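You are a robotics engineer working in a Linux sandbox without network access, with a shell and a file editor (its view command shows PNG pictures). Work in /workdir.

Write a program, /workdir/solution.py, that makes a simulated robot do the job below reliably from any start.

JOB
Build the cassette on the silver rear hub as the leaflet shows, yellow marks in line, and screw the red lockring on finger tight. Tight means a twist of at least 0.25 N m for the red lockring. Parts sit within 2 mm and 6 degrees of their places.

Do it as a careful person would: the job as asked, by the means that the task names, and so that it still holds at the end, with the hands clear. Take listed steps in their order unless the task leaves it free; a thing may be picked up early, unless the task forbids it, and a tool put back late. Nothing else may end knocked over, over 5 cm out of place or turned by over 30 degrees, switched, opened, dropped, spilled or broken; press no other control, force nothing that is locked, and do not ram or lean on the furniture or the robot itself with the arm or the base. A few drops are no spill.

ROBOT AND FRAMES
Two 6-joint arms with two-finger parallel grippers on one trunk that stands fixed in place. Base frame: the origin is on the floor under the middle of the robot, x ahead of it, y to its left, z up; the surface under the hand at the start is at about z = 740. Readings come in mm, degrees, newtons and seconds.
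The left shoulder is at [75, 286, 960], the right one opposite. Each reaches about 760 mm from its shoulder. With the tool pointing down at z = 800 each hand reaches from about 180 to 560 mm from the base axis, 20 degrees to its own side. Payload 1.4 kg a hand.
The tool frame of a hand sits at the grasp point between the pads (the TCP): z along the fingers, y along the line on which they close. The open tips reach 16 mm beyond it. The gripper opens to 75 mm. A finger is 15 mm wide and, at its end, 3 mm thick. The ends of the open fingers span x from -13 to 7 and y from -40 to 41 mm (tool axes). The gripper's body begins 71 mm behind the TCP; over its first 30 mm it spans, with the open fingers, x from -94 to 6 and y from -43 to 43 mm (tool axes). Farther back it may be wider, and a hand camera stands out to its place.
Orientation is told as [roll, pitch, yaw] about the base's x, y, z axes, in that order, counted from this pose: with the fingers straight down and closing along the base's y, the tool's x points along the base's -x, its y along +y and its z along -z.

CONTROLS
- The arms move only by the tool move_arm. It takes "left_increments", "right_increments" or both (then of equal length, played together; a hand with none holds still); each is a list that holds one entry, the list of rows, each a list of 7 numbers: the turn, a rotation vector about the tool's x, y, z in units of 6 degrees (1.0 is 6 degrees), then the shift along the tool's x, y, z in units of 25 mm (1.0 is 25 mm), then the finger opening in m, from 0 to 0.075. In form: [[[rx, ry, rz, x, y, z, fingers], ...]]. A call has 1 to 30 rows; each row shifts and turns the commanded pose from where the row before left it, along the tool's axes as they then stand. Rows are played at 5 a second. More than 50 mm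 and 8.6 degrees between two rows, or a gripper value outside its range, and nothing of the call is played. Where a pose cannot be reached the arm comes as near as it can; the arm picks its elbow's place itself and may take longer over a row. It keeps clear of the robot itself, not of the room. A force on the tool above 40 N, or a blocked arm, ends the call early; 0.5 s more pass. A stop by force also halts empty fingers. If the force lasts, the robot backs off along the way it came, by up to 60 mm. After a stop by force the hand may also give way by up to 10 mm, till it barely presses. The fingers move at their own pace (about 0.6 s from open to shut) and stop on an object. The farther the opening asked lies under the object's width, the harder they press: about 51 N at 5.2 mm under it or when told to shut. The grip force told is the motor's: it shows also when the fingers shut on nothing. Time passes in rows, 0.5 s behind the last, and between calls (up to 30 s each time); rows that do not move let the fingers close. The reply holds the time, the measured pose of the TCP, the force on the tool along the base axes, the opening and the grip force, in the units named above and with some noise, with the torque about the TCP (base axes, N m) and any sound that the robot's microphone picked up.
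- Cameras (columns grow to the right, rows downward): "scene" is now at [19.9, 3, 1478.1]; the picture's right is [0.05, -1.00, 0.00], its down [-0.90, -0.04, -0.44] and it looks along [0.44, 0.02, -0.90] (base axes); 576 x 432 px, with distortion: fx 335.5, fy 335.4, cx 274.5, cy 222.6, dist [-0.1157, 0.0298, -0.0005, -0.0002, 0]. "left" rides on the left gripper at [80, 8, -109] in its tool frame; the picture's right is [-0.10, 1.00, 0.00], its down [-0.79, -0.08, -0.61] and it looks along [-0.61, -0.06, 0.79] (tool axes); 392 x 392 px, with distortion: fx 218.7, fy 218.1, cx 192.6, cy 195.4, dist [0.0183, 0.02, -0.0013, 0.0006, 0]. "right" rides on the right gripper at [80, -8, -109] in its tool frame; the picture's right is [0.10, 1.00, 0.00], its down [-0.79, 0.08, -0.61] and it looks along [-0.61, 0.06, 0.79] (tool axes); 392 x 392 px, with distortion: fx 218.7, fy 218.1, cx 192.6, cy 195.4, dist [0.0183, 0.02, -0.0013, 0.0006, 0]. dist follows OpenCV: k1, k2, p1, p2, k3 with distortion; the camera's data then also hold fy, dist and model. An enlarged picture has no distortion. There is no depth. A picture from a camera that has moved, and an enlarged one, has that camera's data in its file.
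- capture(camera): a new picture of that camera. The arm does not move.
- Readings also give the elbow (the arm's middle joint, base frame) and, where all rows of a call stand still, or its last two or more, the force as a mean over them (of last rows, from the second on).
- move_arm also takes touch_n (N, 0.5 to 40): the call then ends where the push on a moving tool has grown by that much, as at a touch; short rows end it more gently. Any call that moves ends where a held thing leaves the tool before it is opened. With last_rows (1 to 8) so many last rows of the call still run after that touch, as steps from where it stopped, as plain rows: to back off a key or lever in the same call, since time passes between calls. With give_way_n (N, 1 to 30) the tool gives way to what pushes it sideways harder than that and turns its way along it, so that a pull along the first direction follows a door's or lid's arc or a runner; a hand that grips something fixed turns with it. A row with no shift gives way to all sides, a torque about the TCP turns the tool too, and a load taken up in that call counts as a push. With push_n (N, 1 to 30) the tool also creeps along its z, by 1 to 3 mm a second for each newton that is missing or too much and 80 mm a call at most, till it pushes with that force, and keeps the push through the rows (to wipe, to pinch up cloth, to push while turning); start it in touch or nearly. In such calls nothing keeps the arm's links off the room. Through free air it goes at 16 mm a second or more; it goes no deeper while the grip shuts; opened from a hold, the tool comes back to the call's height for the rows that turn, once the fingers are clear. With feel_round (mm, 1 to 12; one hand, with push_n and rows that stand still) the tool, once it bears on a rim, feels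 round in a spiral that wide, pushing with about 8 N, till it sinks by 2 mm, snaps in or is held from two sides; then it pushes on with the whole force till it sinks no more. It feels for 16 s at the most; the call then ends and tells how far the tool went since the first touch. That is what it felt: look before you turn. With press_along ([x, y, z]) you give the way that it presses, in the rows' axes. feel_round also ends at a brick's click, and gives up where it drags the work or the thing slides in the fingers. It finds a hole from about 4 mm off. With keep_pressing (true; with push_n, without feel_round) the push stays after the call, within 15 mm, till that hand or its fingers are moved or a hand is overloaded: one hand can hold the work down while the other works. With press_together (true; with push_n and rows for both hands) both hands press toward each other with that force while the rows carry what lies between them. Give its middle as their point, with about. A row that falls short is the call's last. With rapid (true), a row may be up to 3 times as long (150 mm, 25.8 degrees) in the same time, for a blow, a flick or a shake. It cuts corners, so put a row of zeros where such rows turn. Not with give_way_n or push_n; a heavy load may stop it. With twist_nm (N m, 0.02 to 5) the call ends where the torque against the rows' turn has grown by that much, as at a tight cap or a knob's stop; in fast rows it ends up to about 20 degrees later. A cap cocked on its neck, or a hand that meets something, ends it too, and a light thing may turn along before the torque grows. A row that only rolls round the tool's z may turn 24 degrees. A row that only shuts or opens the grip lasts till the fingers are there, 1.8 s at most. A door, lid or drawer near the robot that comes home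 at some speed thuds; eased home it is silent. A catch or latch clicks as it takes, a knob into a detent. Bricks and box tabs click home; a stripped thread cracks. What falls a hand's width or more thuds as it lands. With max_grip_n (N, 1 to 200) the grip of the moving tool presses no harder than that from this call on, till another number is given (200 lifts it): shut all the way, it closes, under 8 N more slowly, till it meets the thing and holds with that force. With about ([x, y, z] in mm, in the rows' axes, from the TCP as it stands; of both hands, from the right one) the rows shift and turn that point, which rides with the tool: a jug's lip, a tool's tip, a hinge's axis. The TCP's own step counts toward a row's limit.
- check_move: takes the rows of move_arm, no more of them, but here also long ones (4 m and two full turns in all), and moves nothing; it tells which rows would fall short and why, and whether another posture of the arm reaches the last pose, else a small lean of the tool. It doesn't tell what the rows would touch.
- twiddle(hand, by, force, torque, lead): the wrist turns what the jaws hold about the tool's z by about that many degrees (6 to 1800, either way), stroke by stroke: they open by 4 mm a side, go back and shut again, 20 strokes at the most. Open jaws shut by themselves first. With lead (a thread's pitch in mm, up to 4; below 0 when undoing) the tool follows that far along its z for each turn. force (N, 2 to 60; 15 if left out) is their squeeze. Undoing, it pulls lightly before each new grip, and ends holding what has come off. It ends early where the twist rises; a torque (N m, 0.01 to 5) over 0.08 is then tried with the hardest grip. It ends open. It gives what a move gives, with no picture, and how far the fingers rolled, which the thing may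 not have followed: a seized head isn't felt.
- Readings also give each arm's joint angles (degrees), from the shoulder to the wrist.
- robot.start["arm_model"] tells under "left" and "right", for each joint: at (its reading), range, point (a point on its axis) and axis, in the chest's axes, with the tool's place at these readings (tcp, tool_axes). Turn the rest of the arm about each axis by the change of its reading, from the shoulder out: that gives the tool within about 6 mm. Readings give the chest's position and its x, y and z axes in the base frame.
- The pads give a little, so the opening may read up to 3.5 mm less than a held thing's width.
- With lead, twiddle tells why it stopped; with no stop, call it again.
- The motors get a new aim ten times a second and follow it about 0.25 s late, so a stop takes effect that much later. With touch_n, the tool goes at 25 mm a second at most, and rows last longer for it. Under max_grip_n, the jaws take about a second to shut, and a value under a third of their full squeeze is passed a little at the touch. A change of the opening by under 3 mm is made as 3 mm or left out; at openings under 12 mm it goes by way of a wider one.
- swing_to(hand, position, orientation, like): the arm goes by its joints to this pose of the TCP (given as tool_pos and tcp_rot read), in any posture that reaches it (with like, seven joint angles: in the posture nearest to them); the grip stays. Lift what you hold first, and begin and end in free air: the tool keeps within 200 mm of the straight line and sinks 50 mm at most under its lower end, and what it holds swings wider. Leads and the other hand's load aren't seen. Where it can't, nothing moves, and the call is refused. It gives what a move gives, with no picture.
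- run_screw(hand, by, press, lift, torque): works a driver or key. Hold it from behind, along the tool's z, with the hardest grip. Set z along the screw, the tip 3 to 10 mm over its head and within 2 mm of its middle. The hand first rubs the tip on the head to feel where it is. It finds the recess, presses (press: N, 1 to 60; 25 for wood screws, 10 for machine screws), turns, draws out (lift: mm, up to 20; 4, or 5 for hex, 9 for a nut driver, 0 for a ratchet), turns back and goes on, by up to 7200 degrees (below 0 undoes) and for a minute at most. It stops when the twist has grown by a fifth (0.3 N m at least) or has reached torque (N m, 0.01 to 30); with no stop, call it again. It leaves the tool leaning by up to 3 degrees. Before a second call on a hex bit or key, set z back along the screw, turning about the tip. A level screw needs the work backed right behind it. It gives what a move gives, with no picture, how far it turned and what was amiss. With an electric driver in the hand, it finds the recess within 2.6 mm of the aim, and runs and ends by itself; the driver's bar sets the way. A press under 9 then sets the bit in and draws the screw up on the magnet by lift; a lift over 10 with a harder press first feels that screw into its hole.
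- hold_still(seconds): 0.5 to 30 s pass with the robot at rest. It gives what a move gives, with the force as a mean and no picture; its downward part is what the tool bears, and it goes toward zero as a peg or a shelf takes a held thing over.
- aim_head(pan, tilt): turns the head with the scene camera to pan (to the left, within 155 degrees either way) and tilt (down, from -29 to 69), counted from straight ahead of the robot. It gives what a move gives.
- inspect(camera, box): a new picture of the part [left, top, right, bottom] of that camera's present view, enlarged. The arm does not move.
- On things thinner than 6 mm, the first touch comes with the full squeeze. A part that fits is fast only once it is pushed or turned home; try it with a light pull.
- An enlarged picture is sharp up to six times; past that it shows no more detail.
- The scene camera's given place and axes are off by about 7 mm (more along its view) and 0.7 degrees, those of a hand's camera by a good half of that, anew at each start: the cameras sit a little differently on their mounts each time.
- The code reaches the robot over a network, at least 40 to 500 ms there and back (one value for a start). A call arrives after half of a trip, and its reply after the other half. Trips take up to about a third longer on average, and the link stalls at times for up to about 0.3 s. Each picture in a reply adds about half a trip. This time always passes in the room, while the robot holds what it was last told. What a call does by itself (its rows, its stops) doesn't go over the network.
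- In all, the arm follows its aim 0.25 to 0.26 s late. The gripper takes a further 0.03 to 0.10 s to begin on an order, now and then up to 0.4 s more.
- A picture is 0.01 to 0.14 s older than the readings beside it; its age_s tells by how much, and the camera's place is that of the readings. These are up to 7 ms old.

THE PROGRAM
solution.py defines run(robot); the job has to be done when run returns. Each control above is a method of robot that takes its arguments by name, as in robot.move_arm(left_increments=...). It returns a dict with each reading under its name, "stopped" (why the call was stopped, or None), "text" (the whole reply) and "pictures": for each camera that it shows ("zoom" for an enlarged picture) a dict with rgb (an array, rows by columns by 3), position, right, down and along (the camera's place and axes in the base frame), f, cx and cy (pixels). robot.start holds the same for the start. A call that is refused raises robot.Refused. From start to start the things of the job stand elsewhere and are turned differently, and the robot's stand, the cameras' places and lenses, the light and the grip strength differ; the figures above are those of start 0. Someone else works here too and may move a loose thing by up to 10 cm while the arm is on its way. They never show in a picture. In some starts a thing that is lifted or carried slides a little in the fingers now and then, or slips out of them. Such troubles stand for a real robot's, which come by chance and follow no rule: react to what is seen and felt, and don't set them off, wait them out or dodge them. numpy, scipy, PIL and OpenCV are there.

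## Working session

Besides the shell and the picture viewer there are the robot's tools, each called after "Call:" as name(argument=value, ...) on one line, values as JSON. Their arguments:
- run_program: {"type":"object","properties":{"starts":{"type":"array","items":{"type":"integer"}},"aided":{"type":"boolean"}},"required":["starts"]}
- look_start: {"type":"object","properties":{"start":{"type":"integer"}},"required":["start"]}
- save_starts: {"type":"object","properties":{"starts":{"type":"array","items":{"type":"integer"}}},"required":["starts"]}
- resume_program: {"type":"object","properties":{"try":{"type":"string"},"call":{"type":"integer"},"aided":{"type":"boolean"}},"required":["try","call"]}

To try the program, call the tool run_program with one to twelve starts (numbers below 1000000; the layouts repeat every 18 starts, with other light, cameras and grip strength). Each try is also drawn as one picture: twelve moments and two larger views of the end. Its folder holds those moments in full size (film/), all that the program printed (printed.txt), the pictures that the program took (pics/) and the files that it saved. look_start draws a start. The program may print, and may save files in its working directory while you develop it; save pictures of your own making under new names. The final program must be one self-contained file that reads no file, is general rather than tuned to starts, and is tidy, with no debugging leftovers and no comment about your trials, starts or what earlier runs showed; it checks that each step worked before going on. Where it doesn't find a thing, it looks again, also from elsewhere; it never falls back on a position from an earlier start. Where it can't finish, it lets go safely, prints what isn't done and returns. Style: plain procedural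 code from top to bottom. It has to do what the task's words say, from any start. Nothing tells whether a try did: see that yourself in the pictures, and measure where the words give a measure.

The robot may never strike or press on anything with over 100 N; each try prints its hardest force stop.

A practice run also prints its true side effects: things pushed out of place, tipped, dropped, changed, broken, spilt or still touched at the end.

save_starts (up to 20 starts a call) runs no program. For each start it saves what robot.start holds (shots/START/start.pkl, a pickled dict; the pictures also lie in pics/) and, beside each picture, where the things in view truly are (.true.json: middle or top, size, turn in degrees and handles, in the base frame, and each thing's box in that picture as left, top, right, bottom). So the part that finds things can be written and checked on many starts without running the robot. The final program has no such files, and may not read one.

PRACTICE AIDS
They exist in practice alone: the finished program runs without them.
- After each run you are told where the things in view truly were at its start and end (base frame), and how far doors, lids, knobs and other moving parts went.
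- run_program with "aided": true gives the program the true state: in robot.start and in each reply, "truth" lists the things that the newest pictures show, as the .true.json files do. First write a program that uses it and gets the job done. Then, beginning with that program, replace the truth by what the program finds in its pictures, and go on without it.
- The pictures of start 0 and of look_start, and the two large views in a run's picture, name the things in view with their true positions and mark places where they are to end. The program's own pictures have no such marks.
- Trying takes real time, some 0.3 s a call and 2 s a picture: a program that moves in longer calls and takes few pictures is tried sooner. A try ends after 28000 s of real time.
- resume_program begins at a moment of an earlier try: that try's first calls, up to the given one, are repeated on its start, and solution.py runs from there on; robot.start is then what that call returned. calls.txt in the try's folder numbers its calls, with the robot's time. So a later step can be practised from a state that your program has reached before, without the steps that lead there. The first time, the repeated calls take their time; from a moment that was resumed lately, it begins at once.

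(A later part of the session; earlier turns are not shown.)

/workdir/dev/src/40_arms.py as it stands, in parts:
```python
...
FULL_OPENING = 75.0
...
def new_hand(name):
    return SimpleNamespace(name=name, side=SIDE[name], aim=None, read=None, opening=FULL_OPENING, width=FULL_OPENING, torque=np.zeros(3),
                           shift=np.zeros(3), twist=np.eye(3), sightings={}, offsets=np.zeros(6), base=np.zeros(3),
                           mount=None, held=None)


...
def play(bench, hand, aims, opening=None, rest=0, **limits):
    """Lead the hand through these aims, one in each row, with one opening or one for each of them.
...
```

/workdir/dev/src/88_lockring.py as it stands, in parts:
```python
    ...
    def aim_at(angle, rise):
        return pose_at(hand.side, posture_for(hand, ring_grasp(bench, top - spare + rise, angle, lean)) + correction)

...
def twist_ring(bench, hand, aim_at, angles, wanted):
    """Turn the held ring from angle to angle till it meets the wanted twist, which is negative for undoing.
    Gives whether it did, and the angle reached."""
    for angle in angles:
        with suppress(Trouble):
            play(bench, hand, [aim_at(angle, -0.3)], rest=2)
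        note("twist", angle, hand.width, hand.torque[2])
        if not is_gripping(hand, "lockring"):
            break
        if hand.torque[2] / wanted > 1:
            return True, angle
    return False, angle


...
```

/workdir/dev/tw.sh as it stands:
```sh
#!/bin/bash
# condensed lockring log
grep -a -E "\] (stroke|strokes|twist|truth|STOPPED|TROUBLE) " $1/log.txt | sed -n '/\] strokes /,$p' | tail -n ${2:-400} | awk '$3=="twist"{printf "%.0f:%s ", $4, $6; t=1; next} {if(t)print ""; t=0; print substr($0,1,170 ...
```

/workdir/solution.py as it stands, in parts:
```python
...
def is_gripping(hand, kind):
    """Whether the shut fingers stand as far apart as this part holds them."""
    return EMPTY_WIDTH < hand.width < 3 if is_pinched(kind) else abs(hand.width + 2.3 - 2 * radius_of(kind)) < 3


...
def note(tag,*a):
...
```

```bash
cd /workdir; python3 - <<'E'
p='dev/src/88_lockring.py'
s=open(p).read()
old=s[s.index("    for angle in angles:\n        with suppress"):s.index("    return False, angle")]
s=s.replace(old,'''    for angle in angles:
        if not is_gripping(hand, "lockring"):
            break
        with suppress(Trouble):
            play(bench, hand, [aim_at(angle, -0.3)], rest=2)
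            note("twist", float(angle), hand.width, hand.torque[2])
            if hand.torque[2] / wanted > 1 and is_gripping(hand, "lockring"):
                return True, angle
''')
open(p,'w').write(s)
p='dev/src/40_arms.py'
s=open(p).read()
s=s.replace("width=FULL_OPENING, torque=np.zeros(3),\n","width=FULL_OPENING,\n").replace("mount=None, held=None)","torque=np.zeros(3), mount=None, held=None)")
open(p,'w').write(s)
E
cp -r dev/src dev/src_v11; dev/mk.sh dev/full.py; python3 dev/lint.py solution.py | head
```

```text
unused local finger_outline {'eye'}
unused local pick {None}
unused local come_to_fallen {None}
unused local take_fallen {None}
unused local retrieve {None}
unused local note {'w'}
unused ['restore', 'run', 'snap', 'time']
```

Call:
run_program(starts=[412,413,414,415,416,417,418,419,420,421,422,423])

```text
start 412: the program ran to its end; ended at 1406 s after 759 calls; force stops 0; side effects: none; picture: runs/073_start412/film.png
truly, at the start (base frame, mm): twenty-eight-tooth sprocket middle [500.0, 220.0, 770.0], turned -78.0 degrees; black spacer ring middle [325.0, -230.0, 772.0], turned -90.0 degrees; twenty-four-tooth sprocket middle [505.0, 65.0, 770.0], turned -105.0 degrees; black spacer ring middle [325.0, -305.0, 772.0], turned -90.0 degrees; twenty-one-tooth sprocket middle [340.0, 230.0, 770.0], turned -70.0 degrees; black spacer ring middle [325.0, -380.0, 772.0], turned -90.0 degrees; nineteen-tooth sprocket middle [355.0, 105.0, 770.0], turned -98.0 degrees; black spacer ring middle [410.0, -230.0, 772.0], turned -90.0 degrees; seventeen-tooth sprocket middle [515.0, -245.0, 770.0], turned -76.0 degrees; black spacer ring middle [410.0, -305.0, 772.0], turned -90.0 degrees; fifteen-tooth sprocket middle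 [340.0, -5.0, 770.0], turned -108.0 degrees; black spacer ring middle [410.0, -380.0, 772.0], turned -90.0 degrees; thirteen-tooth sprocket middle [520.0, -440.0, 770.0], turned -81.0 degrees; eleven-tooth sprocket middle [520.0, -348.0, 771.0], turned -102.0 degrees; red lockring middle [375.0, -455.0, 766.0], turned -90.0 degrees; cassette job board middle [425.0, -105.0, 756.0], turned -90.0 degrees
truly, at the end (base frame, mm): twenty-eight-tooth sprocket middle [485.0, -105.0, 848.0], turned -90.0 degrees; black spacer ring middle [485.0, -105.0, 855.0], turned -92.0 degrees; twenty-four-tooth sprocket middle [485.0, -105.0, 853.0], turned -91.0 degrees; twenty-one-tooth sprocket middle [485.0, -105.0, 857.0], turned -91.0 degrees; nineteen-tooth sprocket middle [485.0, -105.0, 862.0], turned -91.0 degrees; black spacer ring middle [485.0, -104.0, 850.0], turned -91.0 degrees; seventeen-tooth sprocket middle [485.0, -104.0, 867.0], turned -91.0 degrees; black spacer ring middle [485.0, -104.0, 860.0], turned -92.0 degrees; fifteen-tooth sprocket middle [485.0, -105.0, 871.0], turned -91.0 degrees; thirteen-tooth sprocket middle [485.0, -105.0, 876.0], turned -91.0 degrees; eleven-tooth sprocket middle [485.0, -105.0, 879.0], turned -91.0 degrees; red lockring middle [485.0, -105.0, 881.0], turned -145.0 degrees
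The cassette is built and the lockring is tight.

start 413: the program ran to its end; ended at 1764 s after 936 calls; force stops 0; side effects: none; picture: runs/073_start413/film.png
truly, at the start (base frame, mm): twenty-eight-tooth sprocket middle [550.0, 320.0, 770.0], turned -78.0 degrees; black spacer ring middle [375.0, -130.0, 772.0], turned -90.0 degrees; twenty-four-tooth sprocket middle [555.0, 165.0, 770.0], turned -105.0 degrees; black spacer ring middle [375.0, -205.0, 772.0], turned -90.0 degrees; twenty-one-tooth sprocket middle [390.0, 330.0, 770.0], turned -70.0 degrees; black spacer ring middle [375.0, -280.0, 772.0], turned -90.0 degrees; nineteen-tooth sprocket middle [405.0, 205.0, 770.0], turned -98.0 degrees; black spacer ring middle [460.0, -130.0, 772.0], turned -90.0 degrees; seventeen-tooth sprocket middle [565.0, -145.0, 770.0], turned -76.0 degrees; black spacer ring middle [460.0, -205.0, 772.0], turned -90.0 degrees; fifteen-tooth sprocket middle [390.0, 95.0, 770.0], turned -108.0 degrees; black spacer ring middle [460.0, -280.0, 772.0], turned -90.0 degrees; thirteen-tooth sprocket middle [570.0, -340.0, 770.0], turned -81.0 degrees; eleven-tooth sprocket middle [570.0, -248.0, 771.0], turned -102.0 degrees; red lockring middle [425.0, -355.0, 766.0], turned -90.0 degrees
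truly, at the end (base frame, mm): twenty-eight-tooth sprocket middle [534.0, -5.0, 848.0], turned -90.0 degrees; twenty-four-tooth sprocket middle [534.0, -4.0, 853.0], turned -91.0 degrees; twenty-one-tooth sprocket middle [534.0, -4.0, 857.0], turned -91.0 degrees; black spacer ring middle [534.0, -4.0, 874.0], turned -87.0 degrees; nineteen-tooth sprocket middle [534.0, -5.0, 862.0], turned -91.0 degrees; seventeen-tooth sprocket middle [534.0, -5.0, 867.0], turned -91.0 degrees; fifteen-tooth sprocket middle [534.0, -4.0, 871.0], turned -91.0 degrees; thirteen-tooth sprocket middle [534.0, -4.0, 876.0], turned -91.0 degrees; eleven-tooth sprocket middle [535.0, -5.0, 879.0], turned -91.0 degrees; red lockring middle [534.0, -4.0, 881.0], turned -155.0 degrees
Turning the lockring back, because it has caught without holding.
The cassette is built and the lockring is tight.

start 414: the program ran to its end; ended at 2131 s after 915 calls; force stops 0; side effects: none; picture: runs/073_start414/film.png
truly, at the start (base frame, mm): twenty-eight-tooth sprocket middle [450.0, 320.0, 770.0], turned -78.0 degrees; black spacer ring middle [275.0, -130.0, 772.0], turned -90.0 degrees; twenty-four-tooth sprocket middle [455.0, 165.0, 770.0], turned -105.0 degrees; black spacer ring middle [275.0, -205.0, 772.0], turned -90.0 degrees; twenty-one-tooth sprocket middle [290.0, 330.0, 770.0], turned -70.0 degrees; black spacer ring middle [275.0, -280.0, 772.0], turned -90.0 degrees; nineteen-tooth sprocket middle [305.0, 205.0, 770.0], turned -98.0 degrees; black spacer ring middle [360.0, -130.0, 772.0], turned -90.0 degrees; seventeen-tooth sprocket middle [465.0, -145.0, 770.0], turned -76.0 degrees; black spacer ring middle [360.0, -205.0, 772.0], turned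 -90.0 degrees; fifteen-tooth sprocket middle [290.0, 95.0, 770.0], turned -108.0 degrees; black spacer ring middle [360.0, -280.0, 772.0], turned -90.0 degrees; thirteen-tooth sprocket middle [470.0, -340.0, 770.0], turned -81.0 degrees; eleven-tooth sprocket middle [470.0, -248.0, 771.0], turned -102.0 degrees; red lockring middle [325.0, -355.0, 766.0], turned -90.0 degrees; cassette job board middle [375.0, -5.0, 756.0], turned -90.0 degrees
truly, at the end (base frame, mm): twenty-eight-tooth sprocket middle [435.0, -5.0, 848.0], turned -90.0 degrees; black spacer ring middle [435.0, -5.0, 855.0], turned -90.0 degrees; twenty-four-tooth sprocket middle [435.0, -5.0, 853.0], turned -90.0 degrees; black spacer ring middle [435.0, -5.0, 864.0], turned -91.0 degrees; twenty-one-tooth sprocket middle [435.0, -5.0, 857.0], turned -91.0 degrees; black spacer ring middle [435.0, -5.0, 874.0], turned -91.0 degrees; nineteen-tooth sprocket middle [435.0, -5.0, 862.0], turned -91.0 degrees; black spacer ring middle [435.0, -5.0, 850.0], turned -91.0 degrees; seventeen-tooth sprocket middle [435.0, -5.0, 867.0], turned -90.0 degrees; black spacer ring middle [435.0, -5.0, 860.0], turned -91.0 degrees; fifteen-tooth sprocket middle [435.0, -5.0, 871.0], turned -91.0 degrees; black spacer ring middle [435.0, -5.0, 869.0], turned -91.0 degrees; thirteen-tooth sprocket middle [435.0, -5.0, 876.0], turned -91.0 degrees; eleven-tooth sprocket middle [435.0, -5.0, 879.0], turned -91.0 degrees; red lockring middle [435.0, -5.0, 881.0], turned -154.0 degrees
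Turning the lockring back, because it has caught without holding.
Looking again, because the right arm was short of its aim.
The cassette is built and the lockring is tight.

start 415: the program ran to its end; ended at 1669 s after 848 calls; force stops 0; side effects: none; picture: runs/073_start415/film.png
truly, at the start (base frame, mm): twenty-eight-tooth sprocket middle [500.0, 320.0, 770.0], turned -78.0 degrees; black spacer ring middle [325.0, -130.0, 772.0], turned -90.0 degrees; twenty-four-tooth sprocket middle [505.0, 165.0, 770.0], turned -105.0 degrees; black spacer ring middle [325.0, -205.0, 772.0], turned -90.0 degrees; twenty-one-tooth sprocket middle [340.0, 330.0, 770.0], turned -70.0 degrees; black spacer ring middle [325.0, -280.0, 772.0], turned -90.0 degrees; nineteen-tooth sprocket middle [355.0, 205.0, 770.0], turned -98.0 degrees; black spacer ring middle [410.0, -130.0, 772.0], turned -90.0 degrees; seventeen-tooth sprocket middle [515.0, -145.0, 770.0], turned -76.0 degrees; black spacer ring middle [410.0, -205.0, 772.0], turned -90.0 degrees; fifteen-tooth sprocket middle [340.0, 95.0, 770.0], turned -108.0 degrees; black spacer ring middle [410.0, -280.0, 772.0], turned -90.0 degrees; thirteen-tooth sprocket middle [520.0, -340.0, 770.0], turned -81.0 degrees; eleven-tooth sprocket middle [520.0, -248.0, 771.0], turned -102.0 degrees; red lockring middle [375.0, -355.0, 766.0], turned -90.0 degrees; cassette job board middle [425.0, -5.0, 756.0], turned -90.0 degrees
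truly, at the end (base frame, mm): twenty-eight-tooth sprocket middle [486.0, -5.0, 848.0], turned -90.0 degrees; black spacer ring middle [486.0, -5.0, 855.0], turned -91.0 degrees; twenty-four-tooth sprocket middle [486.0, -5.0, 853.0], turned -91.0 degrees; black spacer ring middle [486.0, -5.0, 864.0], turned -90.0 degrees; twenty-one-tooth sprocket middle [486.0, -5.0, 857.0], turned -91.0 degrees; black spacer ring middle [486.0, -5.0, 874.0], turned -90.0 degrees; nineteen-tooth sprocket middle [486.0, -5.0, 862.0], turned -91.0 degrees; black spacer ring middle [486.0, -5.0, 850.0], turned -90.0 degrees; seventeen-tooth sprocket middle [486.0, -5.0, 867.0], turned -91.0 degrees; black spacer ring middle [486.0, -5.0, 860.0], turned -91.0 degrees; fifteen-tooth sprocket middle [486.0, -5.0, 871.0], turned -91.0 degrees; black spacer ring middle [486.0, -5.0, 869.0], turned -91.0 degrees; thirteen-tooth sprocket middle [486.0, -5.0, 876.0], turned -91.0 degrees; eleven-tooth sprocket middle [486.0, -5.0, 879.0], turned -91.0 degrees; red lockring middle [486.0, -5.0, 881.0], turned -152.0 degrees
The cassette is built and the lockring is tight.

start 416: the program ran to its end; ended at 1624 s after 781 calls; force stops 0; side effects: none; picture: runs/073_start416/film.png
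truly, at the start (base frame, mm): twenty-eight-tooth sprocket middle [450.0, 270.0, 770.0], turned -78.0 degrees; black spacer ring middle [275.0, -180.0, 772.0], turned -90.0 degrees; twenty-four-tooth sprocket middle [455.0, 115.0, 770.0], turned -105.0 degrees; black spacer ring middle [275.0, -255.0, 772.0], turned -90.0 degrees; twenty-one-tooth sprocket middle [290.0, 280.0, 770.0], turned -70.0 degrees; black spacer ring middle [275.0, -330.0, 772.0], turned -90.0 degrees; nineteen-tooth sprocket middle [305.0, 155.0, 770.0], turned -98.0 degrees; black spacer ring middle [360.0, -180.0, 772.0], turned -90.0 degrees; seventeen-tooth sprocket middle [465.0, -195.0, 770.0], turned -76.0 degrees; black spacer ring middle [360.0, -255.0, 772.0], turned -90.0 degrees; fifteen-tooth sprocket middle [290.0, 45.0, 770.0], turned -108.0 degrees; black spacer ring middle [360.0, -330.0, 772.0], turned -90.0 degrees; thirteen-tooth sprocket middle [470.0, -390.0, 770.0], turned -81.0 degrees; eleven-tooth sprocket middle [470.0, -298.0, 771.0], turned -102.0 degrees; red lockring middle [325.0, -405.0, 766.0], turned -90.0 degrees; cassette job board middle [375.0, -55.0, 756.0], turned -90.0 degrees
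truly, at the end (base frame, mm): twenty-eight-tooth sprocket middle [435.0, -54.0, 848.0], turned -90.0 degrees; black spacer ring middle [435.0, -54.0, 855.0], turned -89.0 degrees; twenty-four-tooth sprocket middle [435.0, -54.0, 853.0], turned -90.0 degrees; black spacer ring middle [435.0, -55.0, 864.0], turned -89.0 degrees; twenty-one-tooth sprocket middle [435.0, -54.0, 857.0], turned -91.0 degrees; nineteen-tooth sprocket middle [435.0, -54.0, 862.0], turned -91.0 degrees; black spacer ring middle [435.0, -54.0, 850.0], turned -87.0 degrees; seventeen-tooth sprocket middle [435.0, -54.0, 867.0], turned -91.0 degrees; black spacer ring middle [435.0, -54.0, 860.0], turned -88.0 degrees; fifteen-tooth sprocket middle [435.0, -54.0, 871.0], turned -91.0 degrees; black spacer ring middle [435.0, -55.0, 869.0], turned -89.0 degrees; thirteen-tooth sprocket middle [435.0, -54.0, 876.0], turned -91.0 degrees; eleven-tooth sprocket middle [435.0, -54.0, 879.0], turned -91.0 degrees; red lockring middle [435.0, -54.0, 881.0], turned -151.0 degrees
The cassette is built and the lockring is tight.

start 417: the program ran to its end; ended at 1890 s after 837 calls; force stops 0; side effects: none; picture: runs/073_start417/film.png
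truly, at the start (base frame, mm): twenty-eight-tooth sprocket middle [500.0, 420.0, 770.0], turned -78.0 degrees; black spacer ring middle [325.0, -30.0, 772.0], turned -90.0 degrees; twenty-four-tooth sprocket middle [505.0, 265.0, 770.0], turned -105.0 degrees; black spacer ring middle [325.0, -105.0, 772.0], turned -90.0 degrees; twenty-one-tooth sprocket middle [340.0, 430.0, 770.0], turned -70.0 degrees; black spacer ring middle [325.0, -180.0, 772.0], turned -90.0 degrees; nineteen-tooth sprocket middle [355.0, 305.0, 770.0], turned -98.0 degrees; black spacer ring middle [410.0, -30.0, 772.0], turned -90.0 degrees; seventeen-tooth sprocket middle [515.0, -45.0, 770.0], turned -76.0 degrees; black spacer ring middle [410.0, -105.0, 772.0], turned -90.0 degrees; fifteen-tooth sprocket middle [340.0, 195.0, 770.0], turned -108.0 degrees; black spacer ring middle [410.0, -180.0, 772.0], turned -90.0 degrees; thirteen-tooth sprocket middle [520.0, -240.0, 770.0], turned -81.0 degrees; eleven-tooth sprocket middle [520.0, -148.0, 771.0], turned -102.0 degrees; red lockring middle [375.0, -255.0, 766.0], turned -90.0 degrees; silver rear hub middle [485.0, 95.0, 819.0], turned -90.0 degrees
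truly, at the end (base frame, mm): twenty-eight-tooth sprocket middle [485.0, 95.0, 848.0], turned -90.0 degrees; black spacer ring middle [485.0, 95.0, 855.0], turned -92.0 degrees; twenty-four-tooth sprocket middle [485.0, 95.0, 853.0], turned -91.0 degrees; twenty-one-tooth sprocket middle [485.0, 95.0, 857.0], turned -91.0 degrees; nineteen-tooth sprocket middle [485.0, 95.0, 862.0], turned -91.0 degrees; black spacer ring middle [485.0, 95.0, 850.0], turned -93.0 degrees; seventeen-tooth sprocket middle [485.0, 95.0, 867.0], turned -91.0 degrees; black spacer ring middle [485.0, 95.0, 860.0], turned -92.0 degrees; fifteen-tooth sprocket middle [485.0, 95.0, 871.0], turned -91.0 degrees; thirteen-tooth sprocket middle [485.0, 95.0, 876.0], turned -91.0 degrees; eleven-tooth sprocket middle [485.0, 95.0, 879.0], turned -91.0 degrees; red lockring middle [485.0, 95.0, 881.0], turned -148.0 degrees
The cassette is built and the lockring is tight.

start 418: the program ran to its end; ended at 1715 s after 751 calls; force stops 0; side effects: none; picture: runs/073_start418/film.png
truly, at the start (base frame, mm): twenty-eight-tooth sprocket middle [450.0, 370.0, 770.0], turned -78.0 degrees; black spacer ring middle [275.0, -80.0, 772.0], turned -90.0 degrees; twenty-four-tooth sprocket middle [455.0, 215.0, 770.0], turned -105.0 degrees; black spacer ring middle [275.0, -155.0, 772.0], turned -90.0 degrees; twenty-one-tooth sprocket middle [290.0, 380.0, 770.0], turned -70.0 degrees; black spacer ring middle [275.0, -230.0, 772.0], turned -90.0 degrees; nineteen-tooth sprocket middle [305.0, 255.0, 770.0], turned -98.0 degrees; black spacer ring middle [360.0, -80.0, 772.0], turned -90.0 degrees; seventeen-tooth sprocket middle [465.0, -95.0, 770.0], turned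 -76.0 degrees; black spacer ring middle [360.0, -155.0, 772.0], turned -90.0 degrees; fifteen-tooth sprocket middle [290.0, 145.0, 770.0], turned -108.0 degrees; black spacer ring middle [360.0, -230.0, 772.0], turned -90.0 degrees; thirteen-tooth sprocket middle [470.0, -290.0, 770.0], turned -81.0 degrees; eleven-tooth sprocket middle [470.0, -198.0, 771.0], turned -102.0 degrees; red lockring middle [325.0, -305.0, 766.0], turned -90.0 degrees; silver rear hub middle [435.0, 45.0, 819.0], turned -90.0 degrees
truly, at the end (base frame, mm): twenty-eight-tooth sprocket middle [435.0, 46.0, 848.0], turned -90.0 degrees; black spacer ring middle [435.0, 46.0, 855.0], turned -91.0 degrees; twenty-four-tooth sprocket middle [435.0, 46.0, 853.0], turned -91.0 degrees; twenty-one-tooth sprocket middle [435.0, 46.0, 857.0], turned -91.0 degrees; nineteen-tooth sprocket middle [435.0, 46.0, 862.0], turned -91.0 degrees; black spacer ring middle [435.0, 46.0, 850.0], turned -92.0 degrees; seventeen-tooth sprocket middle [435.0, 46.0, 867.0], turned -91.0 degrees; black spacer ring middle [435.0, 46.0, 860.0], turned -91.0 degrees; fifteen-tooth sprocket middle [435.0, 46.0, 871.0], turned -91.0 degrees; thirteen-tooth sprocket middle [435.0, 46.0, 876.0], turned -91.0 degrees; eleven-tooth sprocket middle [435.0, 46.0, 879.0], turned -91.0 degrees; red lockring middle [435.0, 46.0, 881.0], turned -148.0 degrees
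The cassette is built and the lockring is tight.

start 419: the program ran to its end; ended at 1614 s after 841 calls; force stops 0; side effects: none; picture: runs/073_start419/film.png
truly, at the start (base frame, mm): twenty-eight-tooth sprocket middle [450.0, 320.0, 770.0], turned -78.0 degrees; black spacer ring middle [275.0, -130.0, 772.0], turned -90.0 degrees; twenty-four-tooth sprocket middle [455.0, 165.0, 770.0], turned -105.0 degrees; black spacer ring middle [275.0, -205.0, 772.0], turned -90.0 degrees; twenty-one-tooth sprocket middle [290.0, 330.0, 770.0], turned -70.0 degrees; black spacer ring middle [275.0, -280.0, 772.0], turned -90.0 degrees; nineteen-tooth sprocket middle [305.0, 205.0, 770.0], turned -98.0 degrees; black spacer ring middle [360.0, -130.0, 772.0], turned -90.0 degrees; seventeen-tooth sprocket middle [465.0, -145.0, 770.0], turned -76.0 degrees; black spacer ring middle [360.0, -205.0, 772.0], turned -90.0 degrees; fifteen-tooth sprocket middle [290.0, 95.0, 770.0], turned -108.0 degrees; black spacer ring middle [360.0, -280.0, 772.0], turned -90.0 degrees; thirteen-tooth sprocket middle [470.0, -340.0, 770.0], turned -81.0 degrees; eleven-tooth sprocket middle [470.0, -248.0, 771.0], turned -102.0 degrees; red lockring middle [325.0, -355.0, 766.0], turned -90.0 degrees; cassette job board middle [375.0, -5.0, 756.0], turned -90.0 degrees
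truly, at the end (base frame, mm): twenty-eight-tooth sprocket middle [435.0, -5.0, 848.0], turned -90.0 degrees; black spacer ring middle [435.0, -5.0, 855.0], turned -90.0 degrees; twenty-four-tooth sprocket middle [435.0, -5.0, 853.0], turned -90.0 degrees; black spacer ring middle [435.0, -5.0, 864.0], turned -90.0 degrees; twenty-one-tooth sprocket middle [435.0, -5.0, 857.0], turned -91.0 degrees; nineteen-tooth sprocket middle [435.0, -5.0, 862.0], turned -91.0 degrees; black spacer ring middle [435.0, -5.0, 850.0], turned -90.0 degrees; seventeen-tooth sprocket middle [435.0, -5.0, 867.0], turned -91.0 degrees; black spacer ring middle [435.0, -5.0, 860.0], turned -91.0 degrees; fifteen-tooth sprocket middle [435.0, -5.0, 871.0], turned -91.0 degrees; black spacer ring middle [435.0, -5.0, 869.0], turned -91.0 degrees; thirteen-tooth sprocket middle [435.0, -5.0, 876.0], turned -91.0 degrees; eleven-tooth sprocket middle [435.0, -5.0, 879.0], turned -91.0 degrees; red lockring middle [435.0, -5.0, 881.0], turned -146.0 degrees
The cassette is built and the lockring is tight.

start 420: the program ran to its end; ended at 1527 s after 806 calls; force stops 0; side effects: none; picture: runs/073_start420/film.png
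truly, at the start (base frame, mm): twenty-eight-tooth sprocket middle [550.0, 270.0, 770.0], turned -78.0 degrees; black spacer ring middle [375.0, -180.0, 772.0], turned -90.0 degrees; twenty-four-tooth sprocket middle [555.0, 115.0, 770.0], turned -105.0 degrees; black spacer ring middle [375.0, -255.0, 772.0], turned -90.0 degrees; twenty-one-tooth sprocket middle [390.0, 280.0, 770.0], turned -70.0 degrees; black spacer ring middle [375.0, -330.0, 772.0], turned -90.0 degrees; nineteen-tooth sprocket middle [405.0, 155.0, 770.0], turned -98.0 degrees; black spacer ring middle [460.0, -180.0, 772.0], turned -90.0 degrees; seventeen-tooth sprocket middle [565.0, -195.0, 770.0], turned -76.0 degrees; black spacer ring middle [460.0, -255.0, 772.0], turned -90.0 degrees; fifteen-tooth sprocket middle [390.0, 45.0, 770.0], turned -108.0 degrees; black spacer ring middle [460.0, -330.0, 772.0], turned -90.0 degrees; thirteen-tooth sprocket middle [570.0, -390.0, 770.0], turned -81.0 degrees; eleven-tooth sprocket middle [570.0, -298.0, 771.0], turned -102.0 degrees; red lockring middle [425.0, -405.0, 766.0], turned -90.0 degrees; cassette job board middle [475.0, -55.0, 756.0], turned -90.0 degrees
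truly, at the end (base frame, mm): twenty-eight-tooth sprocket middle [535.0, -55.0, 848.0], turned -90.0 degrees; twenty-four-tooth sprocket middle [535.0, -55.0, 853.0], turned -91.0 degrees; twenty-one-tooth sprocket middle [535.0, -55.0, 857.0], turned -91.0 degrees; black spacer ring middle [535.0, -55.0, 874.0], turned -90.0 degrees; nineteen-tooth sprocket middle [535.0, -55.0, 862.0], turned -91.0 degrees; seventeen-tooth sprocket middle [535.0, -55.0, 867.0], turned -91.0 degrees; fifteen-tooth sprocket middle [535.0, -55.0, 871.0], turned -91.0 degrees; thirteen-tooth sprocket middle [535.0, -55.0, 876.0], turned -91.0 degrees; eleven-tooth sprocket middle [535.0, -55.0, 879.0], turned -91.0 degrees; red lockring middle [535.0, -55.0, 881.0], turned -144.0 degrees
The cassette is built and the lockring is tight.

start 421: the program ran to its end; ended at 1480 s after 762 calls; force stops 0; side effects: none; picture: runs/073_start421/film.png
truly, at the start (base frame, mm): twenty-eight-tooth sprocket middle [500.0, 270.0, 770.0], turned -78.0 degrees; black spacer ring middle [325.0, -180.0, 772.0], turned -90.0 degrees; twenty-four-tooth sprocket middle [505.0, 115.0, 770.0], turned -105.0 degrees; black spacer ring middle [325.0, -255.0, 772.0], turned -90.0 degrees; twenty-one-tooth sprocket middle [340.0, 280.0, 770.0], turned -70.0 degrees; black spacer ring middle [325.0, -330.0, 772.0], turned -90.0 degrees; nineteen-tooth sprocket middle [355.0, 155.0, 770.0], turned -98.0 degrees; black spacer ring middle [410.0, -180.0, 772.0], turned -90.0 degrees; seventeen-tooth sprocket middle [515.0, -195.0, 770.0], turned -76.0 degrees; black spacer ring middle [410.0, -255.0, 772.0], turned -90.0 degrees; fifteen-tooth sprocket middle [340.0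, 45.0, 770.0], turned -108.0 degrees; black spacer ring middle [410.0, -330.0, 772.0], turned -90.0 degrees; thirteen-tooth sprocket middle [520.0, -390.0, 770.0], turned -81.0 degrees; eleven-tooth sprocket middle [520.0, -298.0, 771.0], turned -102.0 degrees; red lockring middle [375.0, -405.0, 766.0], turned -90.0 degrees; cassette job board middle [425.0, -55.0, 756.0], turned -90.0 degrees
truly, at the end (base frame, mm): twenty-eight-tooth sprocket middle [485.0, -55.0, 848.0], turned -90.0 degrees; black spacer ring middle [485.0, -55.0, 855.0], turned -90.0 degrees; twenty-four-tooth sprocket middle [485.0, -55.0, 853.0], turned -91.0 degrees; black spacer ring middle [485.0, -56.0, 864.0], turned -90.0 degrees; twenty-one-tooth sprocket middle [485.0, -55.0, 857.0], turned -91.0 degrees; nineteen-tooth sprocket middle [485.0, -55.0, 862.0], turned -91.0 degrees; black spacer ring middle [485.0, -55.0, 850.0], turned -90.0 degrees; seventeen-tooth sprocket middle [485.0, -55.0, 867.0], turned -91.0 degrees; black spacer ring middle [485.0, -56.0, 860.0], turned -89.0 degrees; fifteen-tooth sprocket middle [485.0, -55.0, 871.0], turned -91.0 degrees; black spacer ring middle [485.0, -56.0, 869.0], turned -89.0 degrees; thirteen-tooth sprocket middle [485.0, -55.0, 876.0], turned -91.0 degrees; eleven-tooth sprocket middle [485.0, -55.0, 879.0], turned -91.0 degrees; red lockring middle [485.0, -55.0, 881.0], turned -141.0 degrees
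The cassette is built and the lockring is tight.

start 422: the program ran to its end; ended at 1836 s after 818 calls; force stops 0; side effects: none; picture: runs/073_start422/film.png
truly, at the start (base frame, mm): twenty-eight-tooth sprocket middle [550.0, 370.0, 770.0], turned -78.0 degrees; black spacer ring middle [375.0, -80.0, 772.0], turned -90.0 degrees; twenty-four-tooth sprocket middle [555.0, 215.0, 770.0], turned -105.0 degrees; black spacer ring middle [375.0, -155.0, 772.0], turned -90.0 degrees; twenty-one-tooth sprocket middle [390.0, 380.0, 770.0], turned -70.0 degrees; black spacer ring middle [375.0, -230.0, 772.0], turned -90.0 degrees; nineteen-tooth sprocket middle [405.0, 255.0, 770.0], turned -98.0 degrees; black spacer ring middle [460.0, -80.0, 772.0], turned -90.0 degrees; seventeen-tooth sprocket middle [565.0, -95.0, 770.0], turned -76.0 degrees; black spacer ring middle [460.0, -155.0, 772.0], turned -90.0 degrees; fifteen-tooth sprocket middle [390.0, 145.0, 770.0], turned -108.0 degrees; black spacer ring middle [460.0, -230.0, 772.0], turned -90.0 degrees; thirteen-tooth sprocket middle [570.0, -290.0, 770.0], turned -81.0 degrees; eleven-tooth sprocket middle [570.0, -198.0, 771.0], turned -102.0 degrees; red lockring middle [425.0, -305.0, 766.0], turned -90.0 degrees; cassette job board middle [475.0, 45.0, 756.0], turned -90.0 degrees
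truly, at the end (base frame, mm): twenty-eight-tooth sprocket middle [535.0, 45.0, 848.0], turned -90.0 degrees; black spacer ring middle [535.0, 45.0, 855.0], turned -92.0 degrees; twenty-four-tooth sprocket middle [535.0, 45.0, 853.0], turned -91.0 degrees; black spacer ring middle [535.0, 45.0, 864.0], turned -91.0 degrees; twenty-one-tooth sprocket middle [535.0, 45.0, 857.0], turned -91.0 degrees; black spacer ring middle [535.0, 45.0, 874.0], turned -91.0 degrees; nineteen-tooth sprocket middle [535.0, 45.0, 862.0], turned -91.0 degrees; black spacer ring middle [535.0, 45.0, 850.0], turned -91.0 degrees; seventeen-tooth sprocket middle [535.0, 45.0, 867.0], turned -91.0 degrees; black spacer ring middle [535.0, 45.0, 860.0], turned -91.0 degrees; fifteen-tooth sprocket middle [535.0, 45.0, 871.0], turned -91.0 degrees; black spacer ring middle [535.0, 45.0, 869.0], turned -90.0 degrees; thirteen-tooth sprocket middle [535.0, 45.0, 876.0], turned -91.0 degrees; eleven-tooth sprocket middle [535.0, 45.0, 879.0], turned -91.0 degrees; red lockring middle [535.0, 45.0, 881.0], turned -153.0 degrees
The cassette is built and the lockring is tight.

start 423: the program ran to its end; ended at 1666 s after 919 calls; force stops 0; side effects: none; picture: runs/073_start423/film.png
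truly, at the start (base frame, mm): twenty-eight-tooth sprocket middle [550.0, 320.0, 770.0], turned -78.0 degrees; black spacer ring middle [375.0, -130.0, 772.0], turned -90.0 degrees; twenty-four-tooth sprocket middle [555.0, 165.0, 770.0], turned -105.0 degrees; black spacer ring middle [375.0, -205.0, 772.0], turned -90.0 degrees; twenty-one-tooth sprocket middle [390.0, 330.0, 770.0], turned -70.0 degrees; black spacer ring middle [375.0, -280.0, 772.0], turned -90.0 degrees; nineteen-tooth sprocket middle [405.0, 205.0, 770.0], turned -98.0 degrees; black spacer ring middle [460.0, -130.0, 772.0], turned -90.0 degrees; seventeen-tooth sprocket middle [565.0, -145.0, 770.0], turned -76.0 degrees; black spacer ring middle [460.0, -205.0, 772.0], turned -90.0 degrees; fifteen-tooth sprocket middle [390.0, 95.0, 770.0], turned -108.0 degrees; black spacer ring middle [460.0, -280.0, 772.0], turned -90.0 degrees; thirteen-tooth sprocket middle [570.0, -340.0, 770.0], turned -81.0 degrees; eleven-tooth sprocket middle [570.0, -248.0, 771.0], turned -102.0 degrees; red lockring middle [425.0, -355.0, 766.0], turned -90.0 degrees; cassette job board middle [475.0, -5.0, 756.0], turned -90.0 degrees
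truly, at the end (base frame, mm): twenty-eight-tooth sprocket middle [535.0, -5.0, 848.0], turned -90.0 degrees; twenty-four-tooth sprocket middle [535.0, -6.0, 853.0], turned -91.0 degrees; twenty-one-tooth sprocket middle [535.0, -6.0, 857.0], turned -91.0 degrees; black spacer ring middle [535.0, -6.0, 874.0], turned -91.0 degrees; nineteen-tooth sprocket middle [534.0, -6.0, 862.0], turned -91.0 degrees; seventeen-tooth sprocket middle [534.0, -5.0, 867.0], turned -91.0 degrees; fifteen-tooth sprocket middle [535.0, -6.0, 871.0], turned -91.0 degrees; thirteen-tooth sprocket middle [535.0, -6.0, 876.0], turned -91.0 degrees; eleven-tooth sprocket middle [535.0, -6.0, 879.0], turned -91.0 degrees; red lockring middle [535.0, -6.0, 881.0], turned -162.0 degrees
Looking again, because the left arm was short of its aim.
The cassette is built and the lockring is tight.
```

```bash
cd /workdir; cat dev/tw.sh; cat dev/final.py; wc -l dev/src/*
```

```text
#!/bin/bash
# condensed lockring log
grep -a -E "\] (stroke|strokes|twist|truth|STOPPED|TROUBLE) " $1/log.txt | sed -n '/\] strokes /,$p' | tail -n ${2:-400} | awk '$3=="twist"{printf "%.0f:%s ", $4, $6; t=1; next} {if(t)print ""; t=0; print substr($0,1,170)}' | sed -E 's/fiftee.*eleven/11T/; s/stopped in row/row/; s/; the commanded.*//'
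"""Build the final solution.py from dev/src (no harness, no notes)."""
import glob,re,sys
text=''
for f in sorted(glob.glob('/workdir/dev/src/*.py')):
    text+=open(f).read().rstrip('\n')+'\n\n\n'
lines=[l for l in text.split('\n') if not l.strip().startswith('note(') and not l.rstrip().endswith('# note')]
text='\n'.join(lines).rstrip('\n')+'\n'
open(sys.argv[1] if sys.argv[1:] else '/workdir/solution.py','w').write(text)
compile(text,'solution.py','exec')
print(len(lines),'lines')
   100 dev/src/10_geom.py
   202 dev/src/20_vision.py
   228 dev/src/30_shapes.py
   219 dev/src/40_arms.py
   283 dev/src/50_looking.py
   127 dev/src/60_travel.py
   184 dev/src/70_grasps.py
   113 dev/src/80_picking.py
    57 dev/src/81_setting.py
    94 dev/src/82_fallen.py
   149 dev/src/83_retrieving.py
   261 dev/src/85_placing.py
   163 dev/src/88_lockring.py
   148 dev/src/90_job.py
  2328 total
```

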